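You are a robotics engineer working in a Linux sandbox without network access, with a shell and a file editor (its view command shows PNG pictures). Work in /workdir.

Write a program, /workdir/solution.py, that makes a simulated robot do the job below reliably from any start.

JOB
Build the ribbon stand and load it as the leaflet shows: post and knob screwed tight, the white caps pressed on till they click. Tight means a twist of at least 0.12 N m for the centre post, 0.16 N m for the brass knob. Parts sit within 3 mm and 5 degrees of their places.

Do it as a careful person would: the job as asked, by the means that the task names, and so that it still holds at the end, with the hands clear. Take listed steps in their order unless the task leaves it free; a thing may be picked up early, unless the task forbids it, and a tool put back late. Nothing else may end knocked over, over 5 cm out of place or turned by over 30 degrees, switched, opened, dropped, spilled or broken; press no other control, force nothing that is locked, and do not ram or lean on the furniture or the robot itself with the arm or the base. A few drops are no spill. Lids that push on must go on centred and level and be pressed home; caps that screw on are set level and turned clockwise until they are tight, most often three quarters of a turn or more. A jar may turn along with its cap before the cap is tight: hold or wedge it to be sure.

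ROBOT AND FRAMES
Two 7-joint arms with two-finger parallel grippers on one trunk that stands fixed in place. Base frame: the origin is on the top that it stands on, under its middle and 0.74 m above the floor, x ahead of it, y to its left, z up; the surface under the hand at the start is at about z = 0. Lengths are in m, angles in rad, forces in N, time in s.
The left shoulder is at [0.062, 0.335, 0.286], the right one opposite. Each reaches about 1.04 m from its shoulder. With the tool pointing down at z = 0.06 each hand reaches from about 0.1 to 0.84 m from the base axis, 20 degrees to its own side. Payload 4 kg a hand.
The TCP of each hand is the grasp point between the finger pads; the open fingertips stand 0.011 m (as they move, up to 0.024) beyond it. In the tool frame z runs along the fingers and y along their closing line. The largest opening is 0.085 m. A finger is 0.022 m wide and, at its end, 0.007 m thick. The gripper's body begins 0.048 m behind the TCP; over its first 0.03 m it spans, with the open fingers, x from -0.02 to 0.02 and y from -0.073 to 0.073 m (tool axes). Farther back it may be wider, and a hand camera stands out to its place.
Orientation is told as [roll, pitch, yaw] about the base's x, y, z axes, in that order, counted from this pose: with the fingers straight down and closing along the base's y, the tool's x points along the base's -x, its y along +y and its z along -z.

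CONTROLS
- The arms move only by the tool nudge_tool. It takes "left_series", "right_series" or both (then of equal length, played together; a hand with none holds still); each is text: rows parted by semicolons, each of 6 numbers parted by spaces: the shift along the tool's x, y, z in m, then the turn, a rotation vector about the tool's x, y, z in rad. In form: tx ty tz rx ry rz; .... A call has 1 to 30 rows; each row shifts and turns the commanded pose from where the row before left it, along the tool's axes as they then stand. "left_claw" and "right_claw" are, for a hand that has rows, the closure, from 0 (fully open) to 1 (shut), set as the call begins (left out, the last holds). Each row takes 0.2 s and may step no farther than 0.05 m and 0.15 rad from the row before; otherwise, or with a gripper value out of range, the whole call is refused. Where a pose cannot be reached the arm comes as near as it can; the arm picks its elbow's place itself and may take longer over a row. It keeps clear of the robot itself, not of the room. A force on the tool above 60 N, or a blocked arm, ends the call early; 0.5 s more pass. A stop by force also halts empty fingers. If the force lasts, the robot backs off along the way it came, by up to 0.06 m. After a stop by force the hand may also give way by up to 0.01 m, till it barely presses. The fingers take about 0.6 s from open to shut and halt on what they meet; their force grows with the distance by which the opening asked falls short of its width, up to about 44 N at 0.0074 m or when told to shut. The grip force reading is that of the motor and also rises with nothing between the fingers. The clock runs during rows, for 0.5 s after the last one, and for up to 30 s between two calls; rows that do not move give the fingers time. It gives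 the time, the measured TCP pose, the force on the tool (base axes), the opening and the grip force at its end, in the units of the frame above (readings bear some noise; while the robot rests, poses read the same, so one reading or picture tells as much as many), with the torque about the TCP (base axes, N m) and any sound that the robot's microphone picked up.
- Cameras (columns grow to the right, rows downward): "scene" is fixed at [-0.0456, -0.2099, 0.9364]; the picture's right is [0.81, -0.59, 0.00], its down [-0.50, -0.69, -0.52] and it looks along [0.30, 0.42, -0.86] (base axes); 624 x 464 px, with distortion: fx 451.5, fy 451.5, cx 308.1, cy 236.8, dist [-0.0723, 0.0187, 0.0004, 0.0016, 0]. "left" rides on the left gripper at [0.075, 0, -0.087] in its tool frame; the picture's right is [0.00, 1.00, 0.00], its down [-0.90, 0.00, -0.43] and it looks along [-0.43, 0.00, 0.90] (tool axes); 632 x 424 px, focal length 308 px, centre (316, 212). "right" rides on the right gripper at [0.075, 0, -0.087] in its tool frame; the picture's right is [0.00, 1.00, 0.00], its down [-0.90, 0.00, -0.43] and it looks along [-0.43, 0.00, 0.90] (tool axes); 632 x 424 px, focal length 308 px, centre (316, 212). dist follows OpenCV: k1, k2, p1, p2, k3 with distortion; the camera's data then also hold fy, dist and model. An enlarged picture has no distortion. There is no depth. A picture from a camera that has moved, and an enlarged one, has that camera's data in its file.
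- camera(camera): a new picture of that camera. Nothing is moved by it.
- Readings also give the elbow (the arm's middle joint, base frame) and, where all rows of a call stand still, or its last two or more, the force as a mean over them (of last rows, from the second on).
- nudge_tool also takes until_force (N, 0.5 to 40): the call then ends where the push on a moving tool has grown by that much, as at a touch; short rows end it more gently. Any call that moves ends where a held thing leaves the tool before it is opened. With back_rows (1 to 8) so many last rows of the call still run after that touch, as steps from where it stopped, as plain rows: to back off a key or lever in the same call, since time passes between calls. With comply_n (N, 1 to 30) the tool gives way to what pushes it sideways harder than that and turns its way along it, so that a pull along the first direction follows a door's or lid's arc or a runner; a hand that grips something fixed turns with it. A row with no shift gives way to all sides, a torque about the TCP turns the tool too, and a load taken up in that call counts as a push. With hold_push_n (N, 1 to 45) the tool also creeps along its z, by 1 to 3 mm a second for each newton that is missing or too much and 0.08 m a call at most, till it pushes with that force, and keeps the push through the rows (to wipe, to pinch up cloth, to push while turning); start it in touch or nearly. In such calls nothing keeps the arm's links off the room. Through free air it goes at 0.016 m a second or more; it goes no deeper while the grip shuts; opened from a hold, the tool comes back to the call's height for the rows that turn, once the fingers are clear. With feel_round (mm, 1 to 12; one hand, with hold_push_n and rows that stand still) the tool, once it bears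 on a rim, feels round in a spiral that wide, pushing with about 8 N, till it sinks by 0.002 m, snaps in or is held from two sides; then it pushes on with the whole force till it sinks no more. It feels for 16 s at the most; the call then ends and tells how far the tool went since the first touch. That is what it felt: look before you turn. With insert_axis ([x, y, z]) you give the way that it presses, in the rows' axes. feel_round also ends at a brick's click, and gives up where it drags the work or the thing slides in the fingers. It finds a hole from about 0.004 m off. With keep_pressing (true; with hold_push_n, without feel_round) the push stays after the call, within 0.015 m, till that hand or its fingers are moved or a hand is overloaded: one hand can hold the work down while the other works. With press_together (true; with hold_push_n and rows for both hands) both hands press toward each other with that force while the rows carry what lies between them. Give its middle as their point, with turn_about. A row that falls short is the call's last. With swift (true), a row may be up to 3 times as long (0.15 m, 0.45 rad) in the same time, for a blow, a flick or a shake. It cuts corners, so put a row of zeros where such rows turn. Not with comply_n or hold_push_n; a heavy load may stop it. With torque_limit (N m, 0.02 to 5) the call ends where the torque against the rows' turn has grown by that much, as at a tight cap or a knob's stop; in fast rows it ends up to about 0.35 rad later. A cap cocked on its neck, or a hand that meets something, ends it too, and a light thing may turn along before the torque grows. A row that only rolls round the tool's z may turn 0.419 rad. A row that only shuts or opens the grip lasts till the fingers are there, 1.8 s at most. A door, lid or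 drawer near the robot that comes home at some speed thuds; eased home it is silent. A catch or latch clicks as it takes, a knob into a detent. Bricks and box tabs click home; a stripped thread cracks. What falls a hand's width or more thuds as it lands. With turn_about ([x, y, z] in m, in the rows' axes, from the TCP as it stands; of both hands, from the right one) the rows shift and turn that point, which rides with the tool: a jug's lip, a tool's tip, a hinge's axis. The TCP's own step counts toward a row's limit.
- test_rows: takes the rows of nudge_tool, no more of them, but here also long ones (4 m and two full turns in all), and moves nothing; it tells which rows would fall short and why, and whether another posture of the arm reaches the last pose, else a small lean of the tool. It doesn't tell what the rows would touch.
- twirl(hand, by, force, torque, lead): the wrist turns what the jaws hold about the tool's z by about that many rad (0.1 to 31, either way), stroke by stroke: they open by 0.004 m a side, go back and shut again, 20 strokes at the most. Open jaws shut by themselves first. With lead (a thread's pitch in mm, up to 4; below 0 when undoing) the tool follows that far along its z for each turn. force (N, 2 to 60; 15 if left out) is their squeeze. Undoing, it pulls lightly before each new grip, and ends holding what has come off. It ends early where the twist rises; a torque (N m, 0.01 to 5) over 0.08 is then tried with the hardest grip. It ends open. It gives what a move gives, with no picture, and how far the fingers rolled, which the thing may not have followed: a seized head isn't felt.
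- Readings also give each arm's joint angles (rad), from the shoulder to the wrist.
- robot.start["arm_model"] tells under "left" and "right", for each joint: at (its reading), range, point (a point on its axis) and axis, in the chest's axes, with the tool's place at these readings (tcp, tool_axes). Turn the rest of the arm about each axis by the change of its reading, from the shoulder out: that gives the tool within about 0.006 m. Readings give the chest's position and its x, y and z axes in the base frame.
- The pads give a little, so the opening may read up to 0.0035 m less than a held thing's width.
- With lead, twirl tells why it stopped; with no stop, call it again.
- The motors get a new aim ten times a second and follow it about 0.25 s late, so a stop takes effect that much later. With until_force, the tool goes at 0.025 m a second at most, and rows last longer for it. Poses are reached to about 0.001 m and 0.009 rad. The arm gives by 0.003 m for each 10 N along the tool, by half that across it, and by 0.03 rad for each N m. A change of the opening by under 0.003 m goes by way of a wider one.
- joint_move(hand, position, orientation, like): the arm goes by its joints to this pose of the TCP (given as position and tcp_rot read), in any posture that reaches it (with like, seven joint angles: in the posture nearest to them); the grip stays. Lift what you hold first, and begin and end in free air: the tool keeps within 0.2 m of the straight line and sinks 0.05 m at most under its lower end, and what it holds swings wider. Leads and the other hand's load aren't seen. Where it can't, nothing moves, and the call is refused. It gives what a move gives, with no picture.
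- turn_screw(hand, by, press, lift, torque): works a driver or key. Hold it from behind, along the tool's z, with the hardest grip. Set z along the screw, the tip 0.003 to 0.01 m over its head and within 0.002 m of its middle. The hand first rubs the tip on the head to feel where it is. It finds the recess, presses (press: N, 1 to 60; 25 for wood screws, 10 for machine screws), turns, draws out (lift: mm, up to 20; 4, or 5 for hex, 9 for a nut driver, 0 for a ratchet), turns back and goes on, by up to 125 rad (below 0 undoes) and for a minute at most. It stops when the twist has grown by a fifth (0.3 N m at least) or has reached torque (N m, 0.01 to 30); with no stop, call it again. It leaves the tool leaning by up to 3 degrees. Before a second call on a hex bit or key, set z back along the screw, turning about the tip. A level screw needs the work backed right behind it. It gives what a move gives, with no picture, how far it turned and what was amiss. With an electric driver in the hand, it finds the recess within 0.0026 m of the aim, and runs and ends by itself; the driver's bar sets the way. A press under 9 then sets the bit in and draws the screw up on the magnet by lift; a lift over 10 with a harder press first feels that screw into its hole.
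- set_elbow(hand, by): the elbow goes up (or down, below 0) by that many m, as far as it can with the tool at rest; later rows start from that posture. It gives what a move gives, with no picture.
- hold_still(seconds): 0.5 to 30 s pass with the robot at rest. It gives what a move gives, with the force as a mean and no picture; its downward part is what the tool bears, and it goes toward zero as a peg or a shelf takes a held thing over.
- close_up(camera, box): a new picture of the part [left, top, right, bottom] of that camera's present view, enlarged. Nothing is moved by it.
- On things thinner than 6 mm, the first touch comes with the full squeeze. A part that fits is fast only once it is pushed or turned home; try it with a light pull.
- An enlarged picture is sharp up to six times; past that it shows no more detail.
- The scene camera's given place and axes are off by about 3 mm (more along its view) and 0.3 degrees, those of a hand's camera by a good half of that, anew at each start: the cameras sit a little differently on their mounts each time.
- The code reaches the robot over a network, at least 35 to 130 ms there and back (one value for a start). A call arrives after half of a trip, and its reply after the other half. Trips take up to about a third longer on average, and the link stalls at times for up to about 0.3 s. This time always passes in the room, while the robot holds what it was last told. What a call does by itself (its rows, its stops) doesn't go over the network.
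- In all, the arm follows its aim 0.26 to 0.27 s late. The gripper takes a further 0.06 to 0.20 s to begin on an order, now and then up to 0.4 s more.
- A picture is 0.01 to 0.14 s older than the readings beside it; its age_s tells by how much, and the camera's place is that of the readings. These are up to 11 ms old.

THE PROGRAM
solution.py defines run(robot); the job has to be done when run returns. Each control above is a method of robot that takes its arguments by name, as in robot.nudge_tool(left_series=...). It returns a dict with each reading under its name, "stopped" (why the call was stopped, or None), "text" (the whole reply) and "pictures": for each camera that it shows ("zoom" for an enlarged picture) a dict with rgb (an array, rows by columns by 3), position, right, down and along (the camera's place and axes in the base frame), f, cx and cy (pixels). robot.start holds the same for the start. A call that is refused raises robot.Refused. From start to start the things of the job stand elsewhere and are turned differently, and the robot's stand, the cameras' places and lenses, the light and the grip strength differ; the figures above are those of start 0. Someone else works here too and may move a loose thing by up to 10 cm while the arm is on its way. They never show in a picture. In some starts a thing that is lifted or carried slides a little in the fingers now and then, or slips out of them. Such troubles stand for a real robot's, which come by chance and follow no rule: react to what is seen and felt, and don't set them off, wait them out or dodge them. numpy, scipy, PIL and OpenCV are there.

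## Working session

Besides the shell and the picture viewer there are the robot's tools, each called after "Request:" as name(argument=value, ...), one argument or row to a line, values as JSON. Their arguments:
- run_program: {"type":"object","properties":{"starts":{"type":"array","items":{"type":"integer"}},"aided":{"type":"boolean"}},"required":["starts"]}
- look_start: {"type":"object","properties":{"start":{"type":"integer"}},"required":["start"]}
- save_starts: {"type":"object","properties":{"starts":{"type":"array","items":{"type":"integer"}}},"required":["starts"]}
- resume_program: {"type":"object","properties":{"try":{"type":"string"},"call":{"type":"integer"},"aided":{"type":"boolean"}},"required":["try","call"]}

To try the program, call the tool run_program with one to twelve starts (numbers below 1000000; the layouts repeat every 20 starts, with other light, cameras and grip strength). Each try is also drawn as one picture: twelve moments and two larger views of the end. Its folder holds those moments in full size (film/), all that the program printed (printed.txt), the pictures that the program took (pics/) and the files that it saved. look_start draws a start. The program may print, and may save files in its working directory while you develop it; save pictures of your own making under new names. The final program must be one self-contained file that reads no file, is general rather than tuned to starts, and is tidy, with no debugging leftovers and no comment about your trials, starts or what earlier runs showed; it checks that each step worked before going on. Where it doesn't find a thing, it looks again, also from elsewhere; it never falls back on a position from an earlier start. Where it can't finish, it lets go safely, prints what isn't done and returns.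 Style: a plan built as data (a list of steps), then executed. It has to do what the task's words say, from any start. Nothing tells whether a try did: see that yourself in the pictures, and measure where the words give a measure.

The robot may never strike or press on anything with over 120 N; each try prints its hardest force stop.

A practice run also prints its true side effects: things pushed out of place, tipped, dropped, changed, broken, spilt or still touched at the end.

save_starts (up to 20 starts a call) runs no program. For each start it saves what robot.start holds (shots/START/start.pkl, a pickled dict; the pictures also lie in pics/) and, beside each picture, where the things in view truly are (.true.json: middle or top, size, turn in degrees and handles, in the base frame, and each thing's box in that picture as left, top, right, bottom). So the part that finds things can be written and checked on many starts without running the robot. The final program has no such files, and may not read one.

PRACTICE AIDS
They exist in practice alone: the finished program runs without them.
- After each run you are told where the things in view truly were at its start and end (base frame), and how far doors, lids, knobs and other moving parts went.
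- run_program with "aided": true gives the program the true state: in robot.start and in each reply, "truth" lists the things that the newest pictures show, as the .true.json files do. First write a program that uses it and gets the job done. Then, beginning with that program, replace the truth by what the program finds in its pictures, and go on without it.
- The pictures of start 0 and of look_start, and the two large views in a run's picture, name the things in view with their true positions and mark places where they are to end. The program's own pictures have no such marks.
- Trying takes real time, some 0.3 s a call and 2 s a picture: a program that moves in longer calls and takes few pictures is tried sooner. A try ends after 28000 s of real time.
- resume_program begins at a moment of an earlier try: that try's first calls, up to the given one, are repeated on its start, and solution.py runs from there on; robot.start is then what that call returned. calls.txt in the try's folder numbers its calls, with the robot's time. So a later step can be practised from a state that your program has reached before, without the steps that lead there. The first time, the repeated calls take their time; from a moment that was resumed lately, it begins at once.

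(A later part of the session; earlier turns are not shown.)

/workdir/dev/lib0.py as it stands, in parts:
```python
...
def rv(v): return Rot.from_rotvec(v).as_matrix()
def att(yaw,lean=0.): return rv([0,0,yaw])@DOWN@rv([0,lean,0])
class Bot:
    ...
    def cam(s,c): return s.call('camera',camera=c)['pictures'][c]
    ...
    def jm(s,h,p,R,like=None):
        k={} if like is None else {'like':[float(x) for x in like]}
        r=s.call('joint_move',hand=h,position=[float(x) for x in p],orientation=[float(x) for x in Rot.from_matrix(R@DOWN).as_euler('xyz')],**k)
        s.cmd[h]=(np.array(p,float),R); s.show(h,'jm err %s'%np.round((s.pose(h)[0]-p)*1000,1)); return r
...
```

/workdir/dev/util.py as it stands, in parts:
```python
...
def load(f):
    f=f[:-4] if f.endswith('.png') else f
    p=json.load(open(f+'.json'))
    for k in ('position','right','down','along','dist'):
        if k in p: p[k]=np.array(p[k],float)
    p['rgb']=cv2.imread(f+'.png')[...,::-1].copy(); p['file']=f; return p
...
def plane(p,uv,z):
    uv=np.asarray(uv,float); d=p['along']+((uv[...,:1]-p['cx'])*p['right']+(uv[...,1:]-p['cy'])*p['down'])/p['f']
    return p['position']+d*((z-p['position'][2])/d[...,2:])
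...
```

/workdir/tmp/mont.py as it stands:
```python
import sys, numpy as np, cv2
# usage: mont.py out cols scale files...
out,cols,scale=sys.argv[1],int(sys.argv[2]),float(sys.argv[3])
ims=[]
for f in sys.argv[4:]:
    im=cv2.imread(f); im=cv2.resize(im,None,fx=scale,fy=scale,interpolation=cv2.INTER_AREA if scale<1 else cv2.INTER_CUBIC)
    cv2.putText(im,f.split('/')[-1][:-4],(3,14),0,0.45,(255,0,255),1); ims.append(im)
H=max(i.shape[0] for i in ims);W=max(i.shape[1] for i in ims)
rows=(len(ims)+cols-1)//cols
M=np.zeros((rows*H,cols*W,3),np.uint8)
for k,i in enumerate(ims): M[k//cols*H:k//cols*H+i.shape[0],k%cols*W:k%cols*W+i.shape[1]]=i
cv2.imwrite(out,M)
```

Request:
run_program(
  starts=[18,0,1],
  aided=true,
)

```text
start 18: the program ran to its end; ended at 157 s after 76 calls; force stops 0; side effects: stand post is still touched; picture: runs/010_start18/film.png
truly, at the start (base frame, m): stand peg middle [0.42, 0.57, 0.076], turned -90.0 degrees; stand peg middle [0.42, 0.52, 0.076], turned -90.0 degrees; stand peg middle [0.42, 0.47, 0.076], turned -90.0 degrees; ribbon spool middle [0.259, -0.006, 0.02], turned 119.0 degrees; ribbon spool middle [0.433, -0.179, 0.013], turned 77.0 degrees; ribbon spool middle [0.378, 0.105, 0.02], turned -87.0 degrees; tape roll middle [0.152, -0.094, 0.013], turned -122.0 degrees; tape roll middle [0.056, 0.108, 0.013], turned -135.0 degrees; tape roll middle [0.454, 0.306, 0.02], turned -14.0 degrees; twine bobbin middle [0.334, -0.116, 0.02], turned -67.0 degrees; top plate middle [0.289, 0.532, 0.027], turned -80.0 degrees; centre post middle [0.42, 0.415, 0.066], turned -90.0 degrees; peg cap middle [0.447, 0.224, 0.017], turned 43.0 degrees; peg cap middle [0.444, 0.672, 0.01], turned 8.0 degrees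; brass knob middle [0.301, 0.648, 0.012], turned 49.0 degrees; peg block middle [0.42, 0.492, 0.02], turned -90.0 degrees
truly, at the end (base frame, m): stand peg middle [0.42, 0.57, 0.076], turned -90.0 degrees; stand peg middle [0.42, 0.52, 0.076], turned -90.0 degrees; stand peg middle [0.42, 0.47, 0.076], turned -90.0 degrees; ribbon spool middle [0.259, -0.006, 0.02], turned 119.0 degrees; ribbon spool middle [0.433, -0.179, 0.013], turned 77.0 degrees; ribbon spool middle [0.378, 0.105, 0.02], turned -87.0 degrees; tape roll middle [0.152, -0.094, 0.013], turned -122.0 degrees; tape roll middle [0.056, 0.108, 0.013], turned -135.0 degrees; tape roll middle [0.454, 0.306, 0.02], turned -14.0 degrees; twine bobbin middle [0.135, 0.074, 0.013], turned -80.0 degrees; twine bobbin middle [0.146, 0.163, 0.013], turned 159.0 degrees; twine bobbin middle [0.334, -0.116, 0.02], turned -67.0 degrees; top plate middle [0.329, 0.25, 0.121], turned -90.0 degrees; centre post middle [0.315, 0.251, 0.086], turned -46.0 degrees; peg cap middle [0.447, 0.224, 0.017], turned 43.0 degrees; peg cap middle [0.128, 0.269, 0.01], turned 96.0 degrees
.1   
   truth [([0.329, 0.249, 0.121], -90.0, 0, [0.117, 0.125], {})]
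jm err [-0.2  0.5 -0.4] 133.0 [0.3008, 0.6485, 0.2396] [0.004, 0.0, 3.14] F [-0.8, -0.4, -0.5] M [-0.01, -0.03, 0.0] w 0.0508 0.1 [-0.918, 0.286, 0.012, 1.747, -0.007, 1.112, 0.934]  
move err [ 0.2  0.8 -0.9] [-5.  2. -2.] 134.4 [0.3012, 0.6488, 0.0791] [0.005, -0.002, 3.14] F [-0.1, -0.5, 0.1] M [0.01, 0.03, -0.01] w 0.0508 0.0   
move err [ 0.1 -0.4 -0.4] [-4.  2. -2.] 135.9 [0.3011, 0.6476, 0.0296] [0.004, -0.002, 3.14] F [0.2, 0.0, 0.9] M [0.04, 0.02, 0.04] w 0.0508 0.1   
claw 1.000 137.2 [0.301, 0.6477, 0.0299] [0.004, 0.0, 3.14] F [0.1, 0.2, 0.4] M [0.02, 0.01, -0.01] w 0.0 17.9   
move err [-0.5  0.5  0.2] [-2.  0. -2.] 139.0 [0.3005, 0.6485, 0.2302] [0.002, 0.0, 3.14] F [-0.3, 0.5, -0.5] M [-0.03, 0.05, 0.05] w 0.0 17.5   
jm err [ 0.  -0.1 -0.1] 143.3 [0.315, 0.2499, 0.2299] [0.0, 0.0, -3.142] F [0.7, 0.4, 0.1] M [-0.03, 0.01, 0.0] w 0.0 18.7 [-0.101, 0.014, -0.401, 2.119, 0.007, 1.011, -0.304]  
move err [ 0.4 -0.6  0.2] [ 0.  2. -0.] 144.6 [0.3154, 0.2494, 0.1802] [0.0, -0.002, -3.142] F [0.3, -0.1, 0.4] M [-0.02, 0.0, 0.03] w 0.0 17.9   
move err [ 0.3  0.  12.3] [ 0.  2. -0.] 147.5 [0.3153, 0.25, 0.1623] [0.0, -0.002, -3.142] F [0.1, -0.1, 0.7] M [-0.03, 0.03, 0.01] w 0.0 17.8  stopped in row 11 (left hand): the force on the tool changed by as much as was asked; the commanded pose now lies on the row's line, as far along as t 
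   truth []
twirl 149.8 [0.3154, 0.25, 0.1623] [0.0, 0.0, -3.142] F [-0.8, -0.2, 0.0] M [-0.01, 0.01, 0.01] w 0.0 17.2  the jaws are shut, and hold nothing {'fingers rolled': 0.0, 'strokes': 0}
237.28969073295593
   truth []
twirl 0.3 152.0 [0.3154, 0.25, 0.1623] [0.0, 0.0, -3.142] F [0.4, -0.6, 0.2] M [0.0, 0.02, 0.04] w 0.0 17.6  the jaws are shut, and hold nothing {'fingers rolled': 0.0, 'strokes': 0}
243.91776490211487
   truth []
   truth [([0.315, 0.251, 0.086], -46.0, 0, [0.033, 0.138], {})]
twirl 0.45 154.4 [0.3154, 0.25, 0.1623] [0.0, 0.0, -3.142] F [-0.3, 0.7, 1.2] M [0.0, -0.01, -0.01] w 0.0 17.3  the jaws are shut, and hold nothing {'fingers rolled': 0.0, 'strokes': 0}
251.4461212158203
   truth []
   truth [([0.315, 0.251, 0.086], -46.0, 0, [0.033, 0.138], {})]
twirl 0.7 156.8 [0.3154, 0.25, 0.1623] [0.0, 0.0, -3.142] F [0.1, -0.3, -0.1] M [0.0, -0.01, 0.02] w 0.0 17.5  the jaws are shut, and hold nothing {'fingers rolled': 0.0, 'strokes': 0}
260.4242916107178
   truth []
   truth [([0.315, 0.251, 0.086], -46.0, 0, [0.033, 0.138], {})]

start 0: the program ran to its end; ended at 79 s after 34 calls; force stops 0; side effects: none; picture: runs/010_start0/film.png
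truly, at the start (base frame, m): stand peg middle [0.42, 0.57, 0.076], turned -90.0 degrees; stand peg middle [0.42, 0.52, 0.076], turned -90.0 degrees; stand peg middle [0.42, 0.47, 0.076], turned -90.0 degrees; ribbon spool middle [0.342, 0.0, 0.02], turned 41.0 degrees; ribbon spool middle [0.413, -0.188, 0.013], turned 110.0 degrees; ribbon spool middle [0.113, 0.113, 0.013], turned -123.0 degrees; tape roll middle [0.351, -0.081, 0.02], turned -26.0 degrees; tape roll middle [0.198, 0.007, 0.02], turned 32.0 degrees; tape roll middle [0.546, -0.036, 0.013], turned 14.0 degrees; twine bobbin middle [0.34, 0.083, 0.02], turned 11.0 degrees; twine bobbin middle [0.428, -0.015, 0.02], turned 34.0 degrees; twine bobbin middle [0.436, 0.096, 0.02], turned -146.0 degrees; top plate middle [0.289, 0.532, 0.027], turned -80.0 degrees; centre post middle [0.42, 0.415, 0.066], turned -90.0 degrees; peg cap middle [0.504, 0.555, 0.01], turned 176.0 degrees; peg cap middle [0.353, 0.419, 0.017], turned -42.0 degrees
truly, at the end (base frame, m): stand peg middle [0.42, 0.569, 0.076], turned -91.0 degrees; stand peg middle [0.419, 0.469, 0.076], turned -90.0 degrees; ribbon spool middle [0.342, 0.0, 0.02], turned 41.0 degrees; ribbon spool middle [0.413, -0.188, 0.013], turned 110.0 degrees; ribbon spool middle [0.113, 0.113, 0.013], turned -123.0 degrees; tape roll middle [0.351, -0.081, 0.02], turned -26.0 degrees; tape roll middle [0.198, 0.007, 0.02], turned 32.0 degrees; tape roll middle [0.546, -0.036, 0.013], turned 14.0 degrees; twine bobbin middle [0.34, 0.083, 0.02], turned 11.0 degrees; twine bobbin middle [0.428, -0.015, 0.02], turned 34.0 degrees; twine bobbin middle [0.436, 0.096, 0.02], turned -146.0 degrees; top plate middle [0.289, 0.532, 0.027], turned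 -80.0 degrees; centre post middle [0.37, 0.279, 0.044], turned -64.0 degrees; peg cap middle [0.353, 0.419, 0.017], turned -42.0 degrees; peg cap middle [0.125, 0.274, 0.01], turned 55.0 degrees; stand base middle [0.315, 0.25, 0.026], turned -90.0 degrees
, 0.1174] [0.002, 0.0, -0.794] F [-0.3, 0.0, -0.9] M [-0.01, 0.03, -0.01] w 0.0319 0.1   
claw 1.000 47.3 [0.3148, 0.2498, 0.1174] [0.0, 0.0, -0.796] F [-0.1, 0.1, -0.2] M [0.02, 0.01, 0.01] w 0.0 34.6   
55.12411308288574
turn 51.7 [0.3148, 0.2502, 0.1166] [-0.005, -0.002, 0.276] F [0.7, 0.2, -0.6] M [-0.02, 0.02, 0.02] w 0.0 35.4   
claw 0.624 52.7 [0.3146, 0.2501, 0.1164] [-0.004, -0.002, 0.285] F [-0.3, -0.1, 0.3] M [-0.01, 0.0, -0.01] w 0.0319 0.0   
back 57.1 [0.315, 0.2493, 0.1158] [0.002, -0.002, -0.799] F [0.2, 0.2, -0.4] M [-0.03, -0.06, -0.01] w 0.0319 0.0   
claw 1.000 58.3 [0.3155, 0.2503, 0.116] [0.002, -0.002, -0.799] F [0.5, -0.2, -0.1] M [0.01, 0.02, 0.01] w 0.0 35.8   
67.02048873901367
turn 62.7 [0.3148, 0.25, 0.1138] [-0.003, -0.002, 0.276] F [-0.4, 0.2, -0.1] M [0.01, -0.03, 0.02] w 0.0 36.0   
claw 0.624 63.9 [0.3149, 0.2498, 0.1148] [-0.002, -0.002, 0.286] F [0.6, 0.0, -0.3] M [-0.01, 0.02, -0.01] w 0.032 0.1   
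back 68.2 [0.3148, 0.2495, 0.115] [0.003, -0.005, -0.8] F [-0.3, 0.1, -0.5] M [-0.03, 0.0, -0.02] w 0.032 0.0   
claw 1.000 69.4 [0.3145, 0.2497, 0.1147] [0.002, -0.003, -0.801] F [0.1, -1.6, 0.9] M [-0.01, -0.01, 0.03] w 0.0 35.3   
77.18532657623291
twirl 71.5 [0.3145, 0.2497, 0.1147] [0.002, -0.003, -0.801] F [0.4, 1.0, -0.6] M [0.0, -0.02, 0.02] w 0.0 35.5  the jaws are shut, and hold nothing {'fingers rolled': 0.0, 'strokes': 0}
78.89662981033325
   truth [([0.37, 0.279, 0.044], -64.0, 90, [0.031, 0.057], {})]
twirl 0.3 73.6 [0.3145, 0.2497, 0.1147] [0.002, -0.003, -0.801] F [-0.8, -0.3, 0.4] M [-0.01, 0.01, 0.03] w 0.0 35.4  the jaws are shut, and hold nothing {'fingers rolled': 0.0, 'strokes': 0}
82.17712903022766
   truth [([0.37, 0.279, 0.044], -64.0, 90, [0.031, 0.057], {})]
twirl 0.45 75.8 [0.3145, 0.2497, 0.1147] [0.002, -0.003, -0.801] F [-1.2, -1.2, 0.8] M [-0.01, -0.02, -0.02] w 0.0 35.2  the jaws are shut, and hold nothing {'fingers rolled': 0.0, 'strokes': 0}
85.04395151138306
   truth [([0.37, 0.279, 0.044], -64.0, 90, [0.031, 0.057], {})]
twirl 0.7 78.0 [0.3145, 0.2497, 0.1147] [0.002, -0.003, -0.801] F [0.0, 0.1, 0.2] M [0.01, -0.01, -0.04] w 0.0 35.1  the jaws are shut, and hold nothing {'fingers rolled': 0.0, 'strokes': 0}
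87.77174305915833
   truth [([0.37, 0.279, 0.044], -64.0, 90, [0.031, 0.057], {})]
move err [-0.7  2.7  1.5] [-2. -4.  0.] 79.3 [0.3138, 0.2524, 0.2162] [0.003, -0.007, -0.801] F [0.5, 0.1, -0.2] M [0.02, -0.01, 0.0] w 0.0 35.2   
   rings [0.3152 0.251  0.0299] [  -0.2  119.7 -120.2]

start 1: the program ran to its end; ended at 126 s after 18 calls; force stops 0; side effects: none; picture: runs/010_start1/film.png
truly, at the start (base frame, m): stand peg middle [0.42, 0.57, 0.076], turned -90.0 degrees; stand peg middle [0.42, 0.52, 0.076], turned -90.0 degrees; stand peg middle [0.42, 0.47, 0.076], turned -90.0 degrees; ribbon spool middle [0.393, 0.098, 0.02], turned -153.0 degrees; ribbon spool middle [0.2, -0.071, 0.02], turned -30.0 degrees; ribbon spool middle [0.406, -0.016, 0.02], turned 40.0 degrees; tape roll middle [0.443, -0.194, 0.013], turned 119.0 degrees; tape roll middle [0.175, 0.293, 0.017], turned -33.0 degrees; tape roll middle [0.563, -0.073, 0.013], turned -113.0 degrees; twine bobbin middle [0.091, 0.087, 0.013], turned -115.0 degrees; twine bobbin middle [0.158, 0.014, 0.013], turned 32.0 degrees; twine bobbin middle [0.285, -0.001, 0.02], turned 100.0 degrees; top plate middle [0.289, 0.532, 0.027], turned -80.0 degrees; centre post middle [0.42, 0.415, 0.066], turned -90.0 degrees; peg cap middle [0.11, 0.482, 0.01], turned -160.0 degrees; peg cap middle [0.296, 0.075, 0.017], turned -169.0 degrees
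truly, at the end (base frame, m): stand peg middle [0.42, 0.57, 0.076], turned -90.0 degrees; stand peg middle [0.42, 0.52, 0.076], turned -90.0 degrees; stand peg middle [0.419, 0.47, 0.076], turned -90.0 degrees; ribbon spool middle [0.393, 0.098, 0.02], turned -153.0 degrees; ribbon spool middle [0.2, -0.071, 0.02], turned -30.0 degrees; ribbon spool middle [0.406, -0.016, 0.02], turned 40.0 degrees; tape roll middle [0.443, -0.194, 0.013], turned 119.0 degrees; tape roll middle [0.175, 0.293, 0.017], turned -33.0 degrees; tape roll middle [0.563, -0.073, 0.013], turned -113.0 degrees; twine bobbin middle [0.091, 0.087, 0.013], turned -115.0 degrees; twine bobbin middle [0.158, 0.014, 0.013], turned 32.0 degrees; twine bobbin middle [0.285, -0.001, 0.02], turned 100.0 degrees; top plate middle [0.289, 0.532, 0.027], turned -80.0 degrees; centre post middle [0.315, 0.25, 0.087], turned -168.0 degrees; peg cap middle [0.11, 0.482, 0.01], turned -160.0 degrees; peg cap middle [0.296, 0.075, 0.017], turned -169.0 degrees
[0.02, 0.03, -0.03] w 0.0855 0.1 [0.054, -0.017, -0.042, 1.901, -0.002, 1.258, -0.096]  
jm err [-0.1 -0.3 -0.1] 12.5 [0.4199, 0.4147, 0.2399] [-0.002, 0.0, -1.569] F [0.1, 0.5, -0.7] M [0.01, -0.01, 0.04] w 0.085 0.1 [0.033, 0.222, 0.326, 1.845, -0.08, 1.091, -1.248]  
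move err [0.1 0.  0.3] [-2.  4.  2.] 14.3 [0.4201, 0.415, 0.0883] [-0.004, -0.002, -1.569] F [0.7, 0.1, -0.2] M [0.0, 0.03, 0.01] w 0.0503 0.0   
claw 1.000 15.5 [0.4201, 0.415, 0.0883] [-0.002, 0.0, -1.569] F [-0.1, 0.2, 0.9] M [0.0, -0.04, -0.01] w 0.0218 19.6   
move err [ 0.3 -0.1  0.4] [-0.  4.  2.] 17.1 [0.4203, 0.4149, 0.2384] [-0.004, 0.0, -1.569] F [0.1, 0.6, -1.2] M [0.01, -0.03, 0.0] w 0.0218 19.7   
jm err [ 0.1 -0.3 -0.3] 21.9 [0.3151, 0.2497, 0.2397] [-0.007, -0.001, -0.803] F [-0.3, 0.4, -0.4] M [0.03, -0.02, 0.0] w 0.0218 19.7 [0.136, -0.005, -0.155, 2.1, -0.009, 1.049, -2.627]  
move err [-0.5  0.1 -0.4] [-2. -2. -1.] 23.3 [0.3145, 0.2501, 0.1246] [0.0, -0.003, -0.801] F [0.3, 0.8, -0.4] M [0.01, 0.02, 0.0] w 0.0218 19.9   
move err [-0.3 -0.2  8.8] [-2. -2. -1.] 25.3 [0.3147, 0.2498, 0.1138] [0.0, -0.003, -0.801] F [0.1, -0.8, -2.7] M [0.02, -0.04, 0.01] w 0.0218 19.9  stopped in row 7 (left hand): the force on the tool changed by as much as was asked; the commanded pose now lies on the row's line, as far along as th 
twirl 89.6 [0.3145, 0.2501, 0.1102] [0.0, -0.014, 0.068] F [0.1, 0.6, -0.3] M [0.04, -0.01, -0.01] w 0.0329 0.1   {'fingers rolled': 17.977, 'strokes': 6}
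136.98924732208252
   truth [([0.315, 0.25, 0.087], 5.0, 0, [0.035, 0.14], {})]
twirl 0.3 96.1 [0.3146, 0.2502, 0.11] [0.012, -0.01, -0.934] F [-0.2, -0.4, -0.5] M [-0.01, 0.02, -0.02] w 0.0329 0.0   {'fingers rolled': 0.995, 'strokes': 1}
151.47568273544312
   truth [([0.315, 0.25, 0.087], -53.0, 0, [0.035, 0.14], {})]
twirl 0.45 110.8 [0.3147, 0.2501, 0.11] [0.009, -0.009, -0.873] F [-0.2, 0.5, 0.1] M [0.0, 0.01, 0.0] w 0.0329 0.0   {'fingers rolled': 0.995, 'strokes': 2}
182.22885990142822
   truth [([0.315, 0.25, 0.087], -110.0, 0, [0.034, 0.139], {})]
twirl 0.7 124.6 [0.3146, 0.2502, 0.1099] [0.007, -0.007, -0.809] F [-1.1, 1.0, -0.5] M [0.0, -0.02, 0.0] w 0.0329 0.1   {'fingers rolled': 0.995, 'strokes': 2}
211.3592026233673
   truth [([0.315, 0.25, 0.087], -168.0, 0, [0.034, 0.139], {})]
move err [-0.8 -0.7  0.1] [-1. -1. -0.] 125.9 [0.3138, 0.2495, 0.21] [0.007, -0.009, -0.809] F [0.1, 0.0, 0.4] M [0.01, 0.01, -0.01] w 0.0329 0.0   
   rings [0.3173 0.2518 0.0304] [-1.000e-01  1.199e+02 -1.201e+02]
```

```bash
cd /workdir; for s in 18 0 1; do head -1 runs/010_start$s/printed.txt; done; sed -n 3,12p runs/010_start0/printed.txt | cut -c1-330; echo; grep -E '^(turn|twirl)' runs/010_start18/printed.txt | head -5 | cut -c1-250;  cd runs/010_start18/pics; python3 /workdir/tmp/mont.py /workdir/tmp/m.png 3 0.9 $(ls *zoom.png | head -3) $(ls *zoom.png | head -8 | tail -4 | sed 3d)
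```

```text
T0 1797949275.209139
T0 1797949275.19051
T0 1797949275.2139077
jm err [-0.1 -0.5 -0.4] 12.2 [0.4199, 0.4145, 0.2396] [-0.002, 0.0, -1.569] F [0.8, 0.0, 0.1] M [0.02, 0.01, -0.01] w 0.0852 0.1 [0.035, 0.222, 0.33, 1.847, -0.08, 1.089, -1.248]  
move err [-1.   2.2  0.3] [-0.  4.  2.] 14.0 [0.419, 0.4172, 0.0883] [-0.004, 0.0, -1.569] F [0.6, -0.4, -1.1] M [0.02, 0.0, -0.01] w 0.0505 0.1   
claw 1.000 15.2 [0.4192, 0.4173, 0.0882] [0.0, 0.0, -1.569] F [1.7, 0.0, 0.0] M [0.02, -0.02, -0.03] w 0.0222 44.0   
move err [-1.6  0.7  1.8] [-0.  2.  2.] 16.8 [0.4184, 0.4157, 0.2398] [-0.002, 0.0, -1.569] F [0.2, -0.1, 0.1] M [-0.02, 0.04, 0.0] w 0.0222 43.9   
jm err [ 0.1  0.  -0.2] 21.5 [0.3151, 0.25, 0.2398] [-0.002, 0.0, -0.799] F [-0.3, 0.5, -1.5] M [0.07, -0.02, 0.01] w 0.0222 44.0 [0.225, -0.009, -0.072, 2.103, -0.003, 1.047, -2.637]  
move err [ 0.9 -0.4 -0.4] [-1.  1.  1.] 22.9 [0.3159, 0.2496, 0.1246] [-0.002, 0.0, -0.799] F [0.5, 1.7, -0.3] M [-0.02, -0.02, 0.04] w 0.0222 43.5   
move err [ 0.9 -0.1 15.1] [-2.  1.  1.] 24.4 [0.3159, 0.2499, 0.1201] [-0.002, -0.001, -0.799] F [0.2, -0.9, 0.3] M [-0.02, 0.02, -0.01] w 0.0222 43.9  stopped in row 5 (left hand): the force on the tool changed by as much as was asked; the commanded pose now lies on the row's line, as far along as th 
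turn 29.2 [0.3154, 0.2503, 0.1201] [0.0, 0.002, 0.283] F [0.1, 1.0, 5.7] M [0.03, 0.11, -0.01] w 0.0222 43.6   
claw 0.624 30.8 [0.3156, 0.2501, 0.1201] [0.0, 0.003, 0.284] F [0.9, 0.5, 0.5] M [0.04, -0.02, 0.01] w 0.0317 0.1   
back 35.1 [0.316, 0.2509, 0.1187] [0.003, -0.002, -0.798] F [0.9, 0.1, -0.5] M [-0.01, -0.01, 0.02] w 0.0317 0.0   

turn 47.4 [0.3152, 0.2503, 0.1123] [0.0, 0.004, 0.281] F [-1.1, 0.9, -0.5] M [0.01, 0.0, 0.0] w 0.0222 23.2   
turn 58.5 [0.3158, 0.2507, 0.1113] [0.0, -0.004, 0.286] F [0.5, 2.6, -0.1] M [0.12, 0.01, -0.01] w 0.0216 22.7   
turn 69.7 [0.3158, 0.2509, 0.1103] [0.0, -0.003, 0.279] F [-0.1, 1.4, 0.3] M [0.13, -0.06, -0.04] w 0.022 22.8   
turn 81.1 [0.3151, 0.2506, 0.1085] [0.0, -0.003, 0.281] F [-3.4, 3.4, -0.2] M [0.01, 0.06, 0.01] w 0.0217 22.6   
twirl 106.6 [0.3148, 0.2507, 0.1077] [0.0, -0.002, 2.124] F [-0.2, 0.8, -0.3] M [0.0, 0.01, -0.01] w 0.0324 0.0  the twist at the wrist rose to the torque asked for {'fingers rolled': 3.875, 'strokes': 3}
```

View /workdir/tmp/m.png

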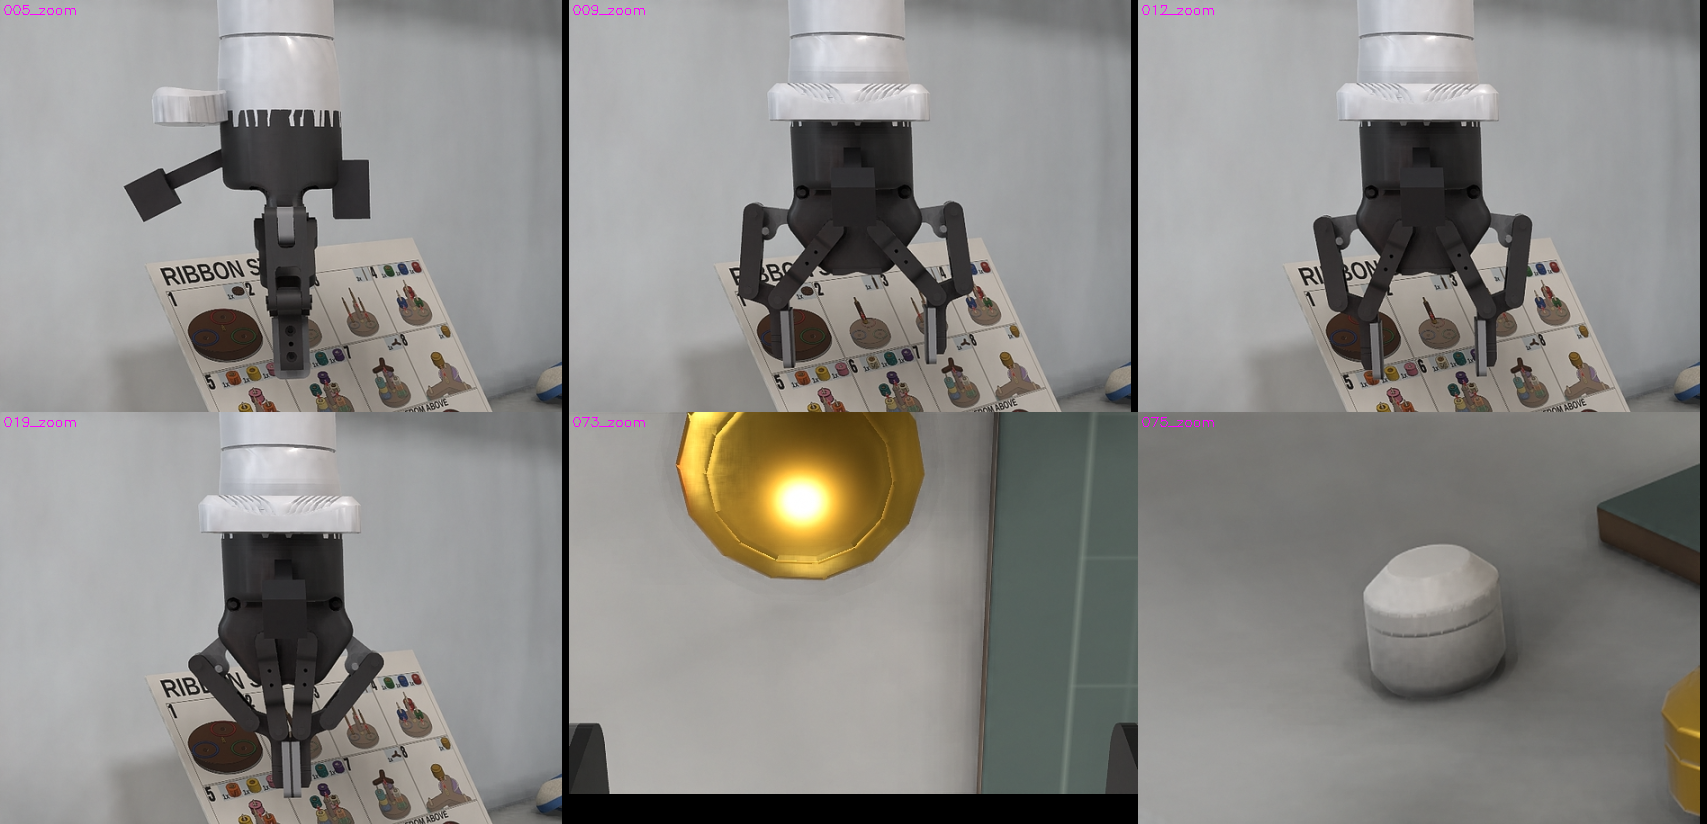

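```bash
cd /workdir
cat > tmp/a.py <<'E'
import sys; sys.path.insert(0,'dev')
from util import *
def onplane(f,pts,off):
    p=load('runs/010_start18/pics/'+f); uv=(np.array(pts)-off)/0.9; T=np.array([0.3,0.55,0.24]); n=(T-p['position'])*[1,1,0]; n/=np.linalg.norm(n); s=np.cross(n,[0,0,1])
    d=p['along']+((uv[:,:1]-p['cx'])*p['right']+(uv[:,1:]-p['cy'])*p['down'])/p['f']; X=p['position']+d*((T-p['position'])@n/(d@n))[:,None]-T
    print(f,[(round(a*1000),round(b*1000)) for a,b in zip(X@s,X[:,2])])
onplane('005_zoom',[[291,379],[280,36],[124,187],[144,221],[181,202],[162,168],[221,150],[221,170],[224,186],[341,130],[333,218],[370,218],[369,160],[152,92],[153,124],[255,230],[318,230],[268,312],[312,312],[219,36],[218,80]],[0,0])
onplane('009_zoom',[[783,367],[795,367],[925,363],[937,363],[946,354],[950,310],[968,295],[973,283],[962,205],[856,274],[768,90],[930,120],[832,190],[875,190]],[569,0])
onplane('012_zoom',[[1383,379],[1476,375],[1488,375],[1497,366],[1501,322],[1520,305],[1532,222]],[1138,0])
onplane('019_zoom',[[292,797],[302,797],[311,786],[314,742],[334,726],[384,660]],[0,412])
def S(i): return load(f'shots/{i}/pics/000_scene')
def und(p,u,v):
    K=np.array([[p['f'],0,p['cx']],[0,p['f'],p['cy']],[0,0,1]]); return cv2.undistortPoints(np.array([[[u,v]]],float),K,p['dist'],P=K)[0,0]
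p=S(15)
for z in (0.5,0.55,0.6,0.65,0.7): print('shelf15',plane(p,np.array([und(p,378,0),und(p,624,178)]),z)[:,:2].ravel(),'14',plane(S(14),np.array([und(S(14),585,0),und(S(14),624,28)]),z)[:,:2].ravel(),z)
print('wall',plane(S(5),np.array([und(S(5),1720-1248,562-464)]),0))
E
python3 tmp/a.py; python3 tmp/mont.py tmp/m.png 2 1 $(ls runs/010_start18/pics/*left.png | sed -n 2,5p)
```

```text
005_zoom [(-1, -19), (0, 195), (-99, 105), (-88, 84), (-65, 96), (-75, 117), (-39, 128), (-39, 115), (-38, 106), (36, 140), (30, 85), (54, 85), (54, 122), (-78, 162), (-79, 143), (-20, 78), (20, 78), (-14, 26), (14, 25), (-36, 195), (-38, 169)]
009_zoom [(-50, -10), (-43, -10), (42, -9), (50, -10), (56, -4), (60, 26), (72, 35), (75, 43), (69, 93), (-1, 50), (-50, 163), (49, 146), (-14, 103), (13, 103)]
012_zoom [(-31, -18), (30, -17), (38, -17), (44, -11), (48, 18), (60, 29), (69, 83)]
019_zoom [(0, -23), (6, -23), (12, -16), (15, 13), (29, 24), (62, 66)]
shelf15 [ 0.6732  0.1997  0.6008 -0.4411] 14 [ 1.0341  0.1153  0.9744 -0.0033] 0.5
shelf15 [ 0.6121  0.1495  0.5445 -0.448 ] 14 [ 0.8985  0.0701  0.8461 -0.0341] 0.55
shelf15 [ 0.551   0.0993  0.4883 -0.455 ] 14 [ 0.763   0.0249  0.7178 -0.0649] 0.6
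shelf15 [ 0.4898  0.0491  0.4321 -0.4619] 14 [ 0.6275 -0.0203  0.5895 -0.0957] 0.65
shelf15 [ 0.4287 -0.0011  0.3758 -0.4688] 14 [ 0.492  -0.0655  0.4612 -0.1266] 0.7
wall [[ 0.7378 -0.4935  0.    ]]
```

View /workdir/tmp/m.png

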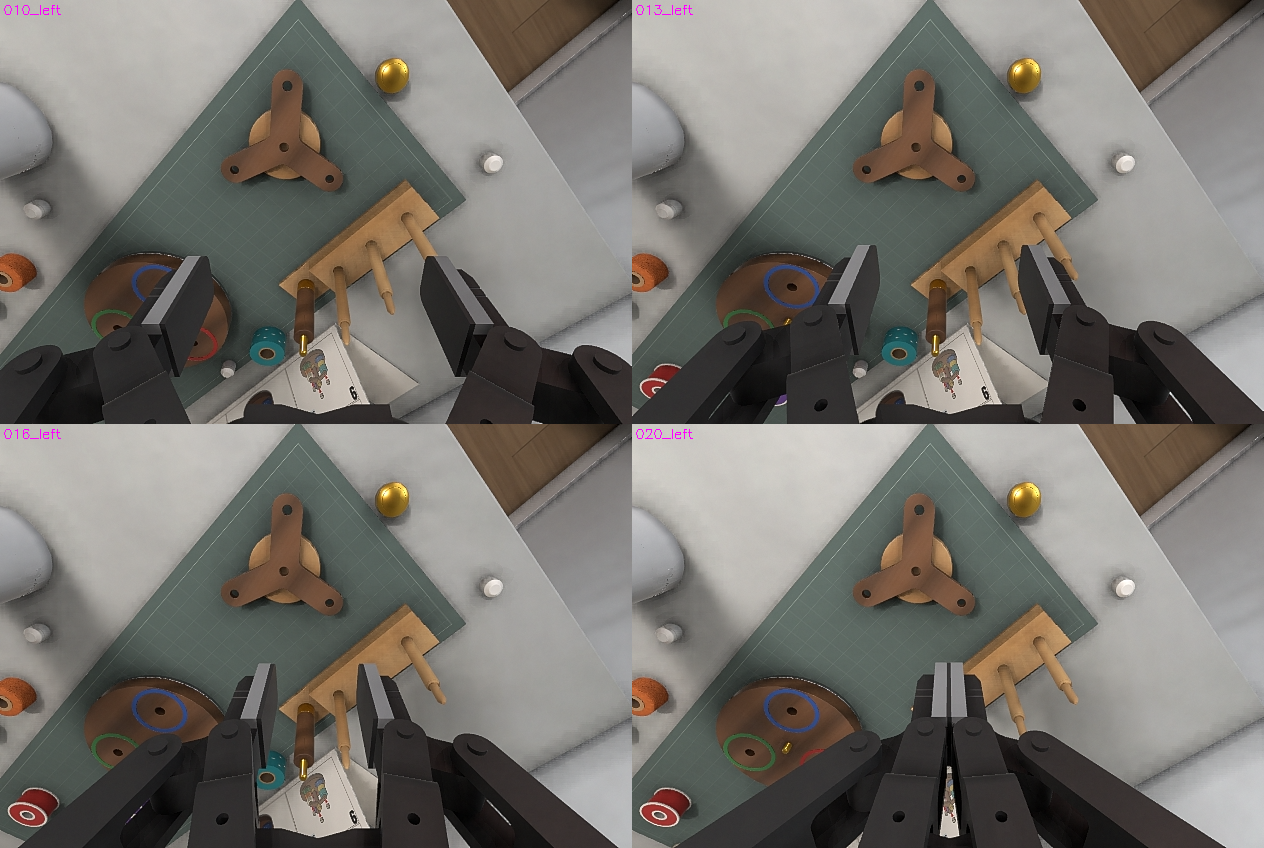

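```bash
cd /workdir; mkdir -p src; cat > dev/t1.py <<'E'
def ik(h,p,R):
    s=1 if h=='left' else -1
    w=np.array(p)-0.3095*R[:,2]-[0.06,0.33*s,0.286]; az=np.arctan2(w[1],w[0]); d=np.linalg.norm(w); a,b=0.4208,0.3143
    q4=np.arccos((d*d-a*a-b*b)/(2*a*b)); q2=np.arccos(w[2]/d)-np.arctan2(b*np.sin(q4),a+b*np.cos(q4))
    M=(rv([0,0,az])@rv([0,q2+q4,0])).T@R@rv([0,0,np.pi]); q5,q6,q7=Rot.from_matrix(M).as_euler('ZYZ')
    return np.array([-s*az,q2,0,q4,s*q5,q6,s*q7])
def hd(psi,lean=0): return att(psi+np.pi,lean)
def run(robot):
    b=Bot(robot)
    def go(h,p,R): q=ik(h,p,R); print(q.round(3)); b.jm(h,p,R,q)
    go('right',[0.3,-0.5,0.28],hd(-1.57))
    for p in ([0.3,0.1,0.4],[0.25,-0.0,0.55]):
        go('left',p,hd(-1.1,1.9)); b.cam('left')
    go('left',[0.3,0.55,0.28],hd(1.57))
    for p in ([0.3,0.0,0.4],[0.25,0.05,0.55]):
        go('right',p,hd(1.1,1.9)); b.cam('right')
    go('right',[0.3,-0.5,0.28],hd(-1.57))
    for p,psi in (([0.45,0.25,0.3],1.57),([0.45,0.0,0.3],1.57),([0.4,-0.15,0.3],-1.57),([0.4,0.1,0.3],-1.57)):
        go('left',p,rv([0,-0.3,0])@hd(psi)); b.cam('left')
    print(' '*3000)
E
cat dev/lib0.py dev/t1.py > solution.py; python3 - <<'E'
from solution import *
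for h,p,R in (('left',[0.3,0.1,0.4],hd(-1.1,1.9)),('left',[0.25,0,0.55],hd(-1.1,1.9)),('left',[0.35,-0.2,0.42],hd(-1.1,1.9)),('left',[0.3,-0.25,0.55],hd(-1.1,1.9))): print(ik(h,p,R).round(2))
E
sed -i 's/(\[0.3,0.1,0.4\],\[0.25,-0.0,0.55\])/([0.36,-0.2,0.42],[0.3,-0.25,0.55])/; s/(\[0.3,0.0,0.4\],\[0.25,0.05,0.55\])/([0.36,0.16,0.42],[0.32,0.16,0.55])/; s/go(.left.,\[0.3,0.55,0.28\],hd(1.57))/go("left",[0.1,0.7,0.28],hd(1.57))/' dev/t1.py; cat dev/lib0.py dev/t1.py > solution.py
```

```text
[-0.28  1.17  0.    3.04 -1.36  1.89 -2.01]
[ 0.88 -0.27  0.    2.72 -2.92  1.22  2.99]
[ 1.04  0.62  0.    2.31 -3.09  1.69  3.13]
[ 1.25  0.31  0.    2.11  2.99  1.19 -3.04]
```

Request:
run_program(
  starts=[15],
  aided=true,
)

```text
start 15: the program crashed; ended at 11 s after 2 calls; force stops 0; side effects: none; picture: runs/011_start15/film.png
truly, at the start (base frame, m): stand peg middle [0.42, 0.37, 0.076], turned -90.0 degrees; stand peg middle [0.42, 0.32, 0.076], turned -90.0 degrees; stand peg middle [0.42, 0.27, 0.076], turned -90.0 degrees; ribbon spool middle [0.413, -0.13, 0.02], turned -81.0 degrees; ribbon spool middle [0.414, -0.312, 0.02], turned -168.0 degrees; ribbon spool middle [0.487, -0.234, 0.017], turned -108.0 degrees; tape roll middle [0.313, -0.152, 0.02], turned -60.0 degrees; tape roll middle [0.277, -0.386, 0.013], turned 142.0 degrees; twine bobbin middle [0.066, -0.15, 0.013], turned 66.0 degrees; twine bobbin middle [0.176, 0.081, 0.017], turned -154.0 degrees; twine bobbin middle [0.232, -0.095, 0.02], turned 72.0 degrees; top plate middle [0.289, 0.332, 0.027], turned -80.0 degrees; centre post middle [0.42, 0.215, 0.066], turned -90.0 degrees; peg cap middle [0.391, 0.482, 0.01], turned 141.0 degrees; peg cap middle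 [0.198, 0.217, 0.017], turned 81.0 degrees; peg cap middle [0.109, 0.161, 0.01], turned -145.0 degrees
truly, at the end (base frame, m): stand peg middle [0.42, 0.37, 0.076], turned -90.0 degrees; stand peg middle [0.42, 0.32, 0.076], turned -90.0 degrees; stand peg middle [0.42, 0.27, 0.076], turned -90.0 degrees; ribbon spool middle [0.413, -0.13, 0.02], turned -81.0 degrees; ribbon spool middle [0.414, -0.312, 0.02], turned -168.0 degrees; ribbon spool middle [0.487, -0.234, 0.017], turned -108.0 degrees; tape roll middle [0.185, -0.288, 0.018], turned 133.0 degrees; tape roll middle [0.313, -0.152, 0.02], turned -60.0 degrees; tape roll middle [0.277, -0.386, 0.013], turned 142.0 degrees; twine bobbin middle [0.066, -0.15, 0.013], turned 66.0 degrees; twine bobbin middle [0.176, 0.081, 0.017], turned -154.0 degrees; twine bobbin middle [0.232, -0.095, 0.02], turned 72.0 degrees; top plate middle [0.289, 0.332, 0.027], turned -80.0 degrees; centre post middle [0.42, 0.215, 0.066], turned -90.0 degrees; peg cap middle [0.391, 0.482, 0.01], turned 141.0 degrees; peg cap middle [0.198, 0.217, 0.017], turned 81.0 degrees
[-0.616  0.006  0.     1.947 -0.     1.188 -0.954]
jm err [-0.4  0.4  0.1] 10.6 [0.2996, -0.4996, 0.2801] [-0.002, 0.0, 1.572] F [0.5, 0.0, 0.5] M [-0.01, 0.0, -0.02] w 0.0853 0.1 [-0.496, 0.0, 0.126, 1.953, 0.0, 1.189, -0.948]  
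[ 1.015  0.628  0.     2.291 -3.06   1.678  3.123]
Traceback (most recent call last):
  File "solution.py", line 88, in run
    go('left',p,hd(-1.1,1.9)); b.cam('left')
    ~~^^^^^^^^^^^^^^^^^^^^^^^
  File "solution.py", line 85, in go
    def go(h,p,R): q=ik(h,p,R); print(q.round(3)); b.jm(h,p,R,q)
                                                   ~~~~^^^^^^^^^
  File "solution.py", line 49, in jm
    r=s.call('joint_move',hand=h,position=[float(x) for x in p],orientation=[float(x) for x in Rot.from_matrix(R@DOWN).as_euler('xyz')],**k)
  File "solution.py", line 10, in call
    r=getattr(s.r,name)(**k)
Refused: it found no way there; nothing moved
```

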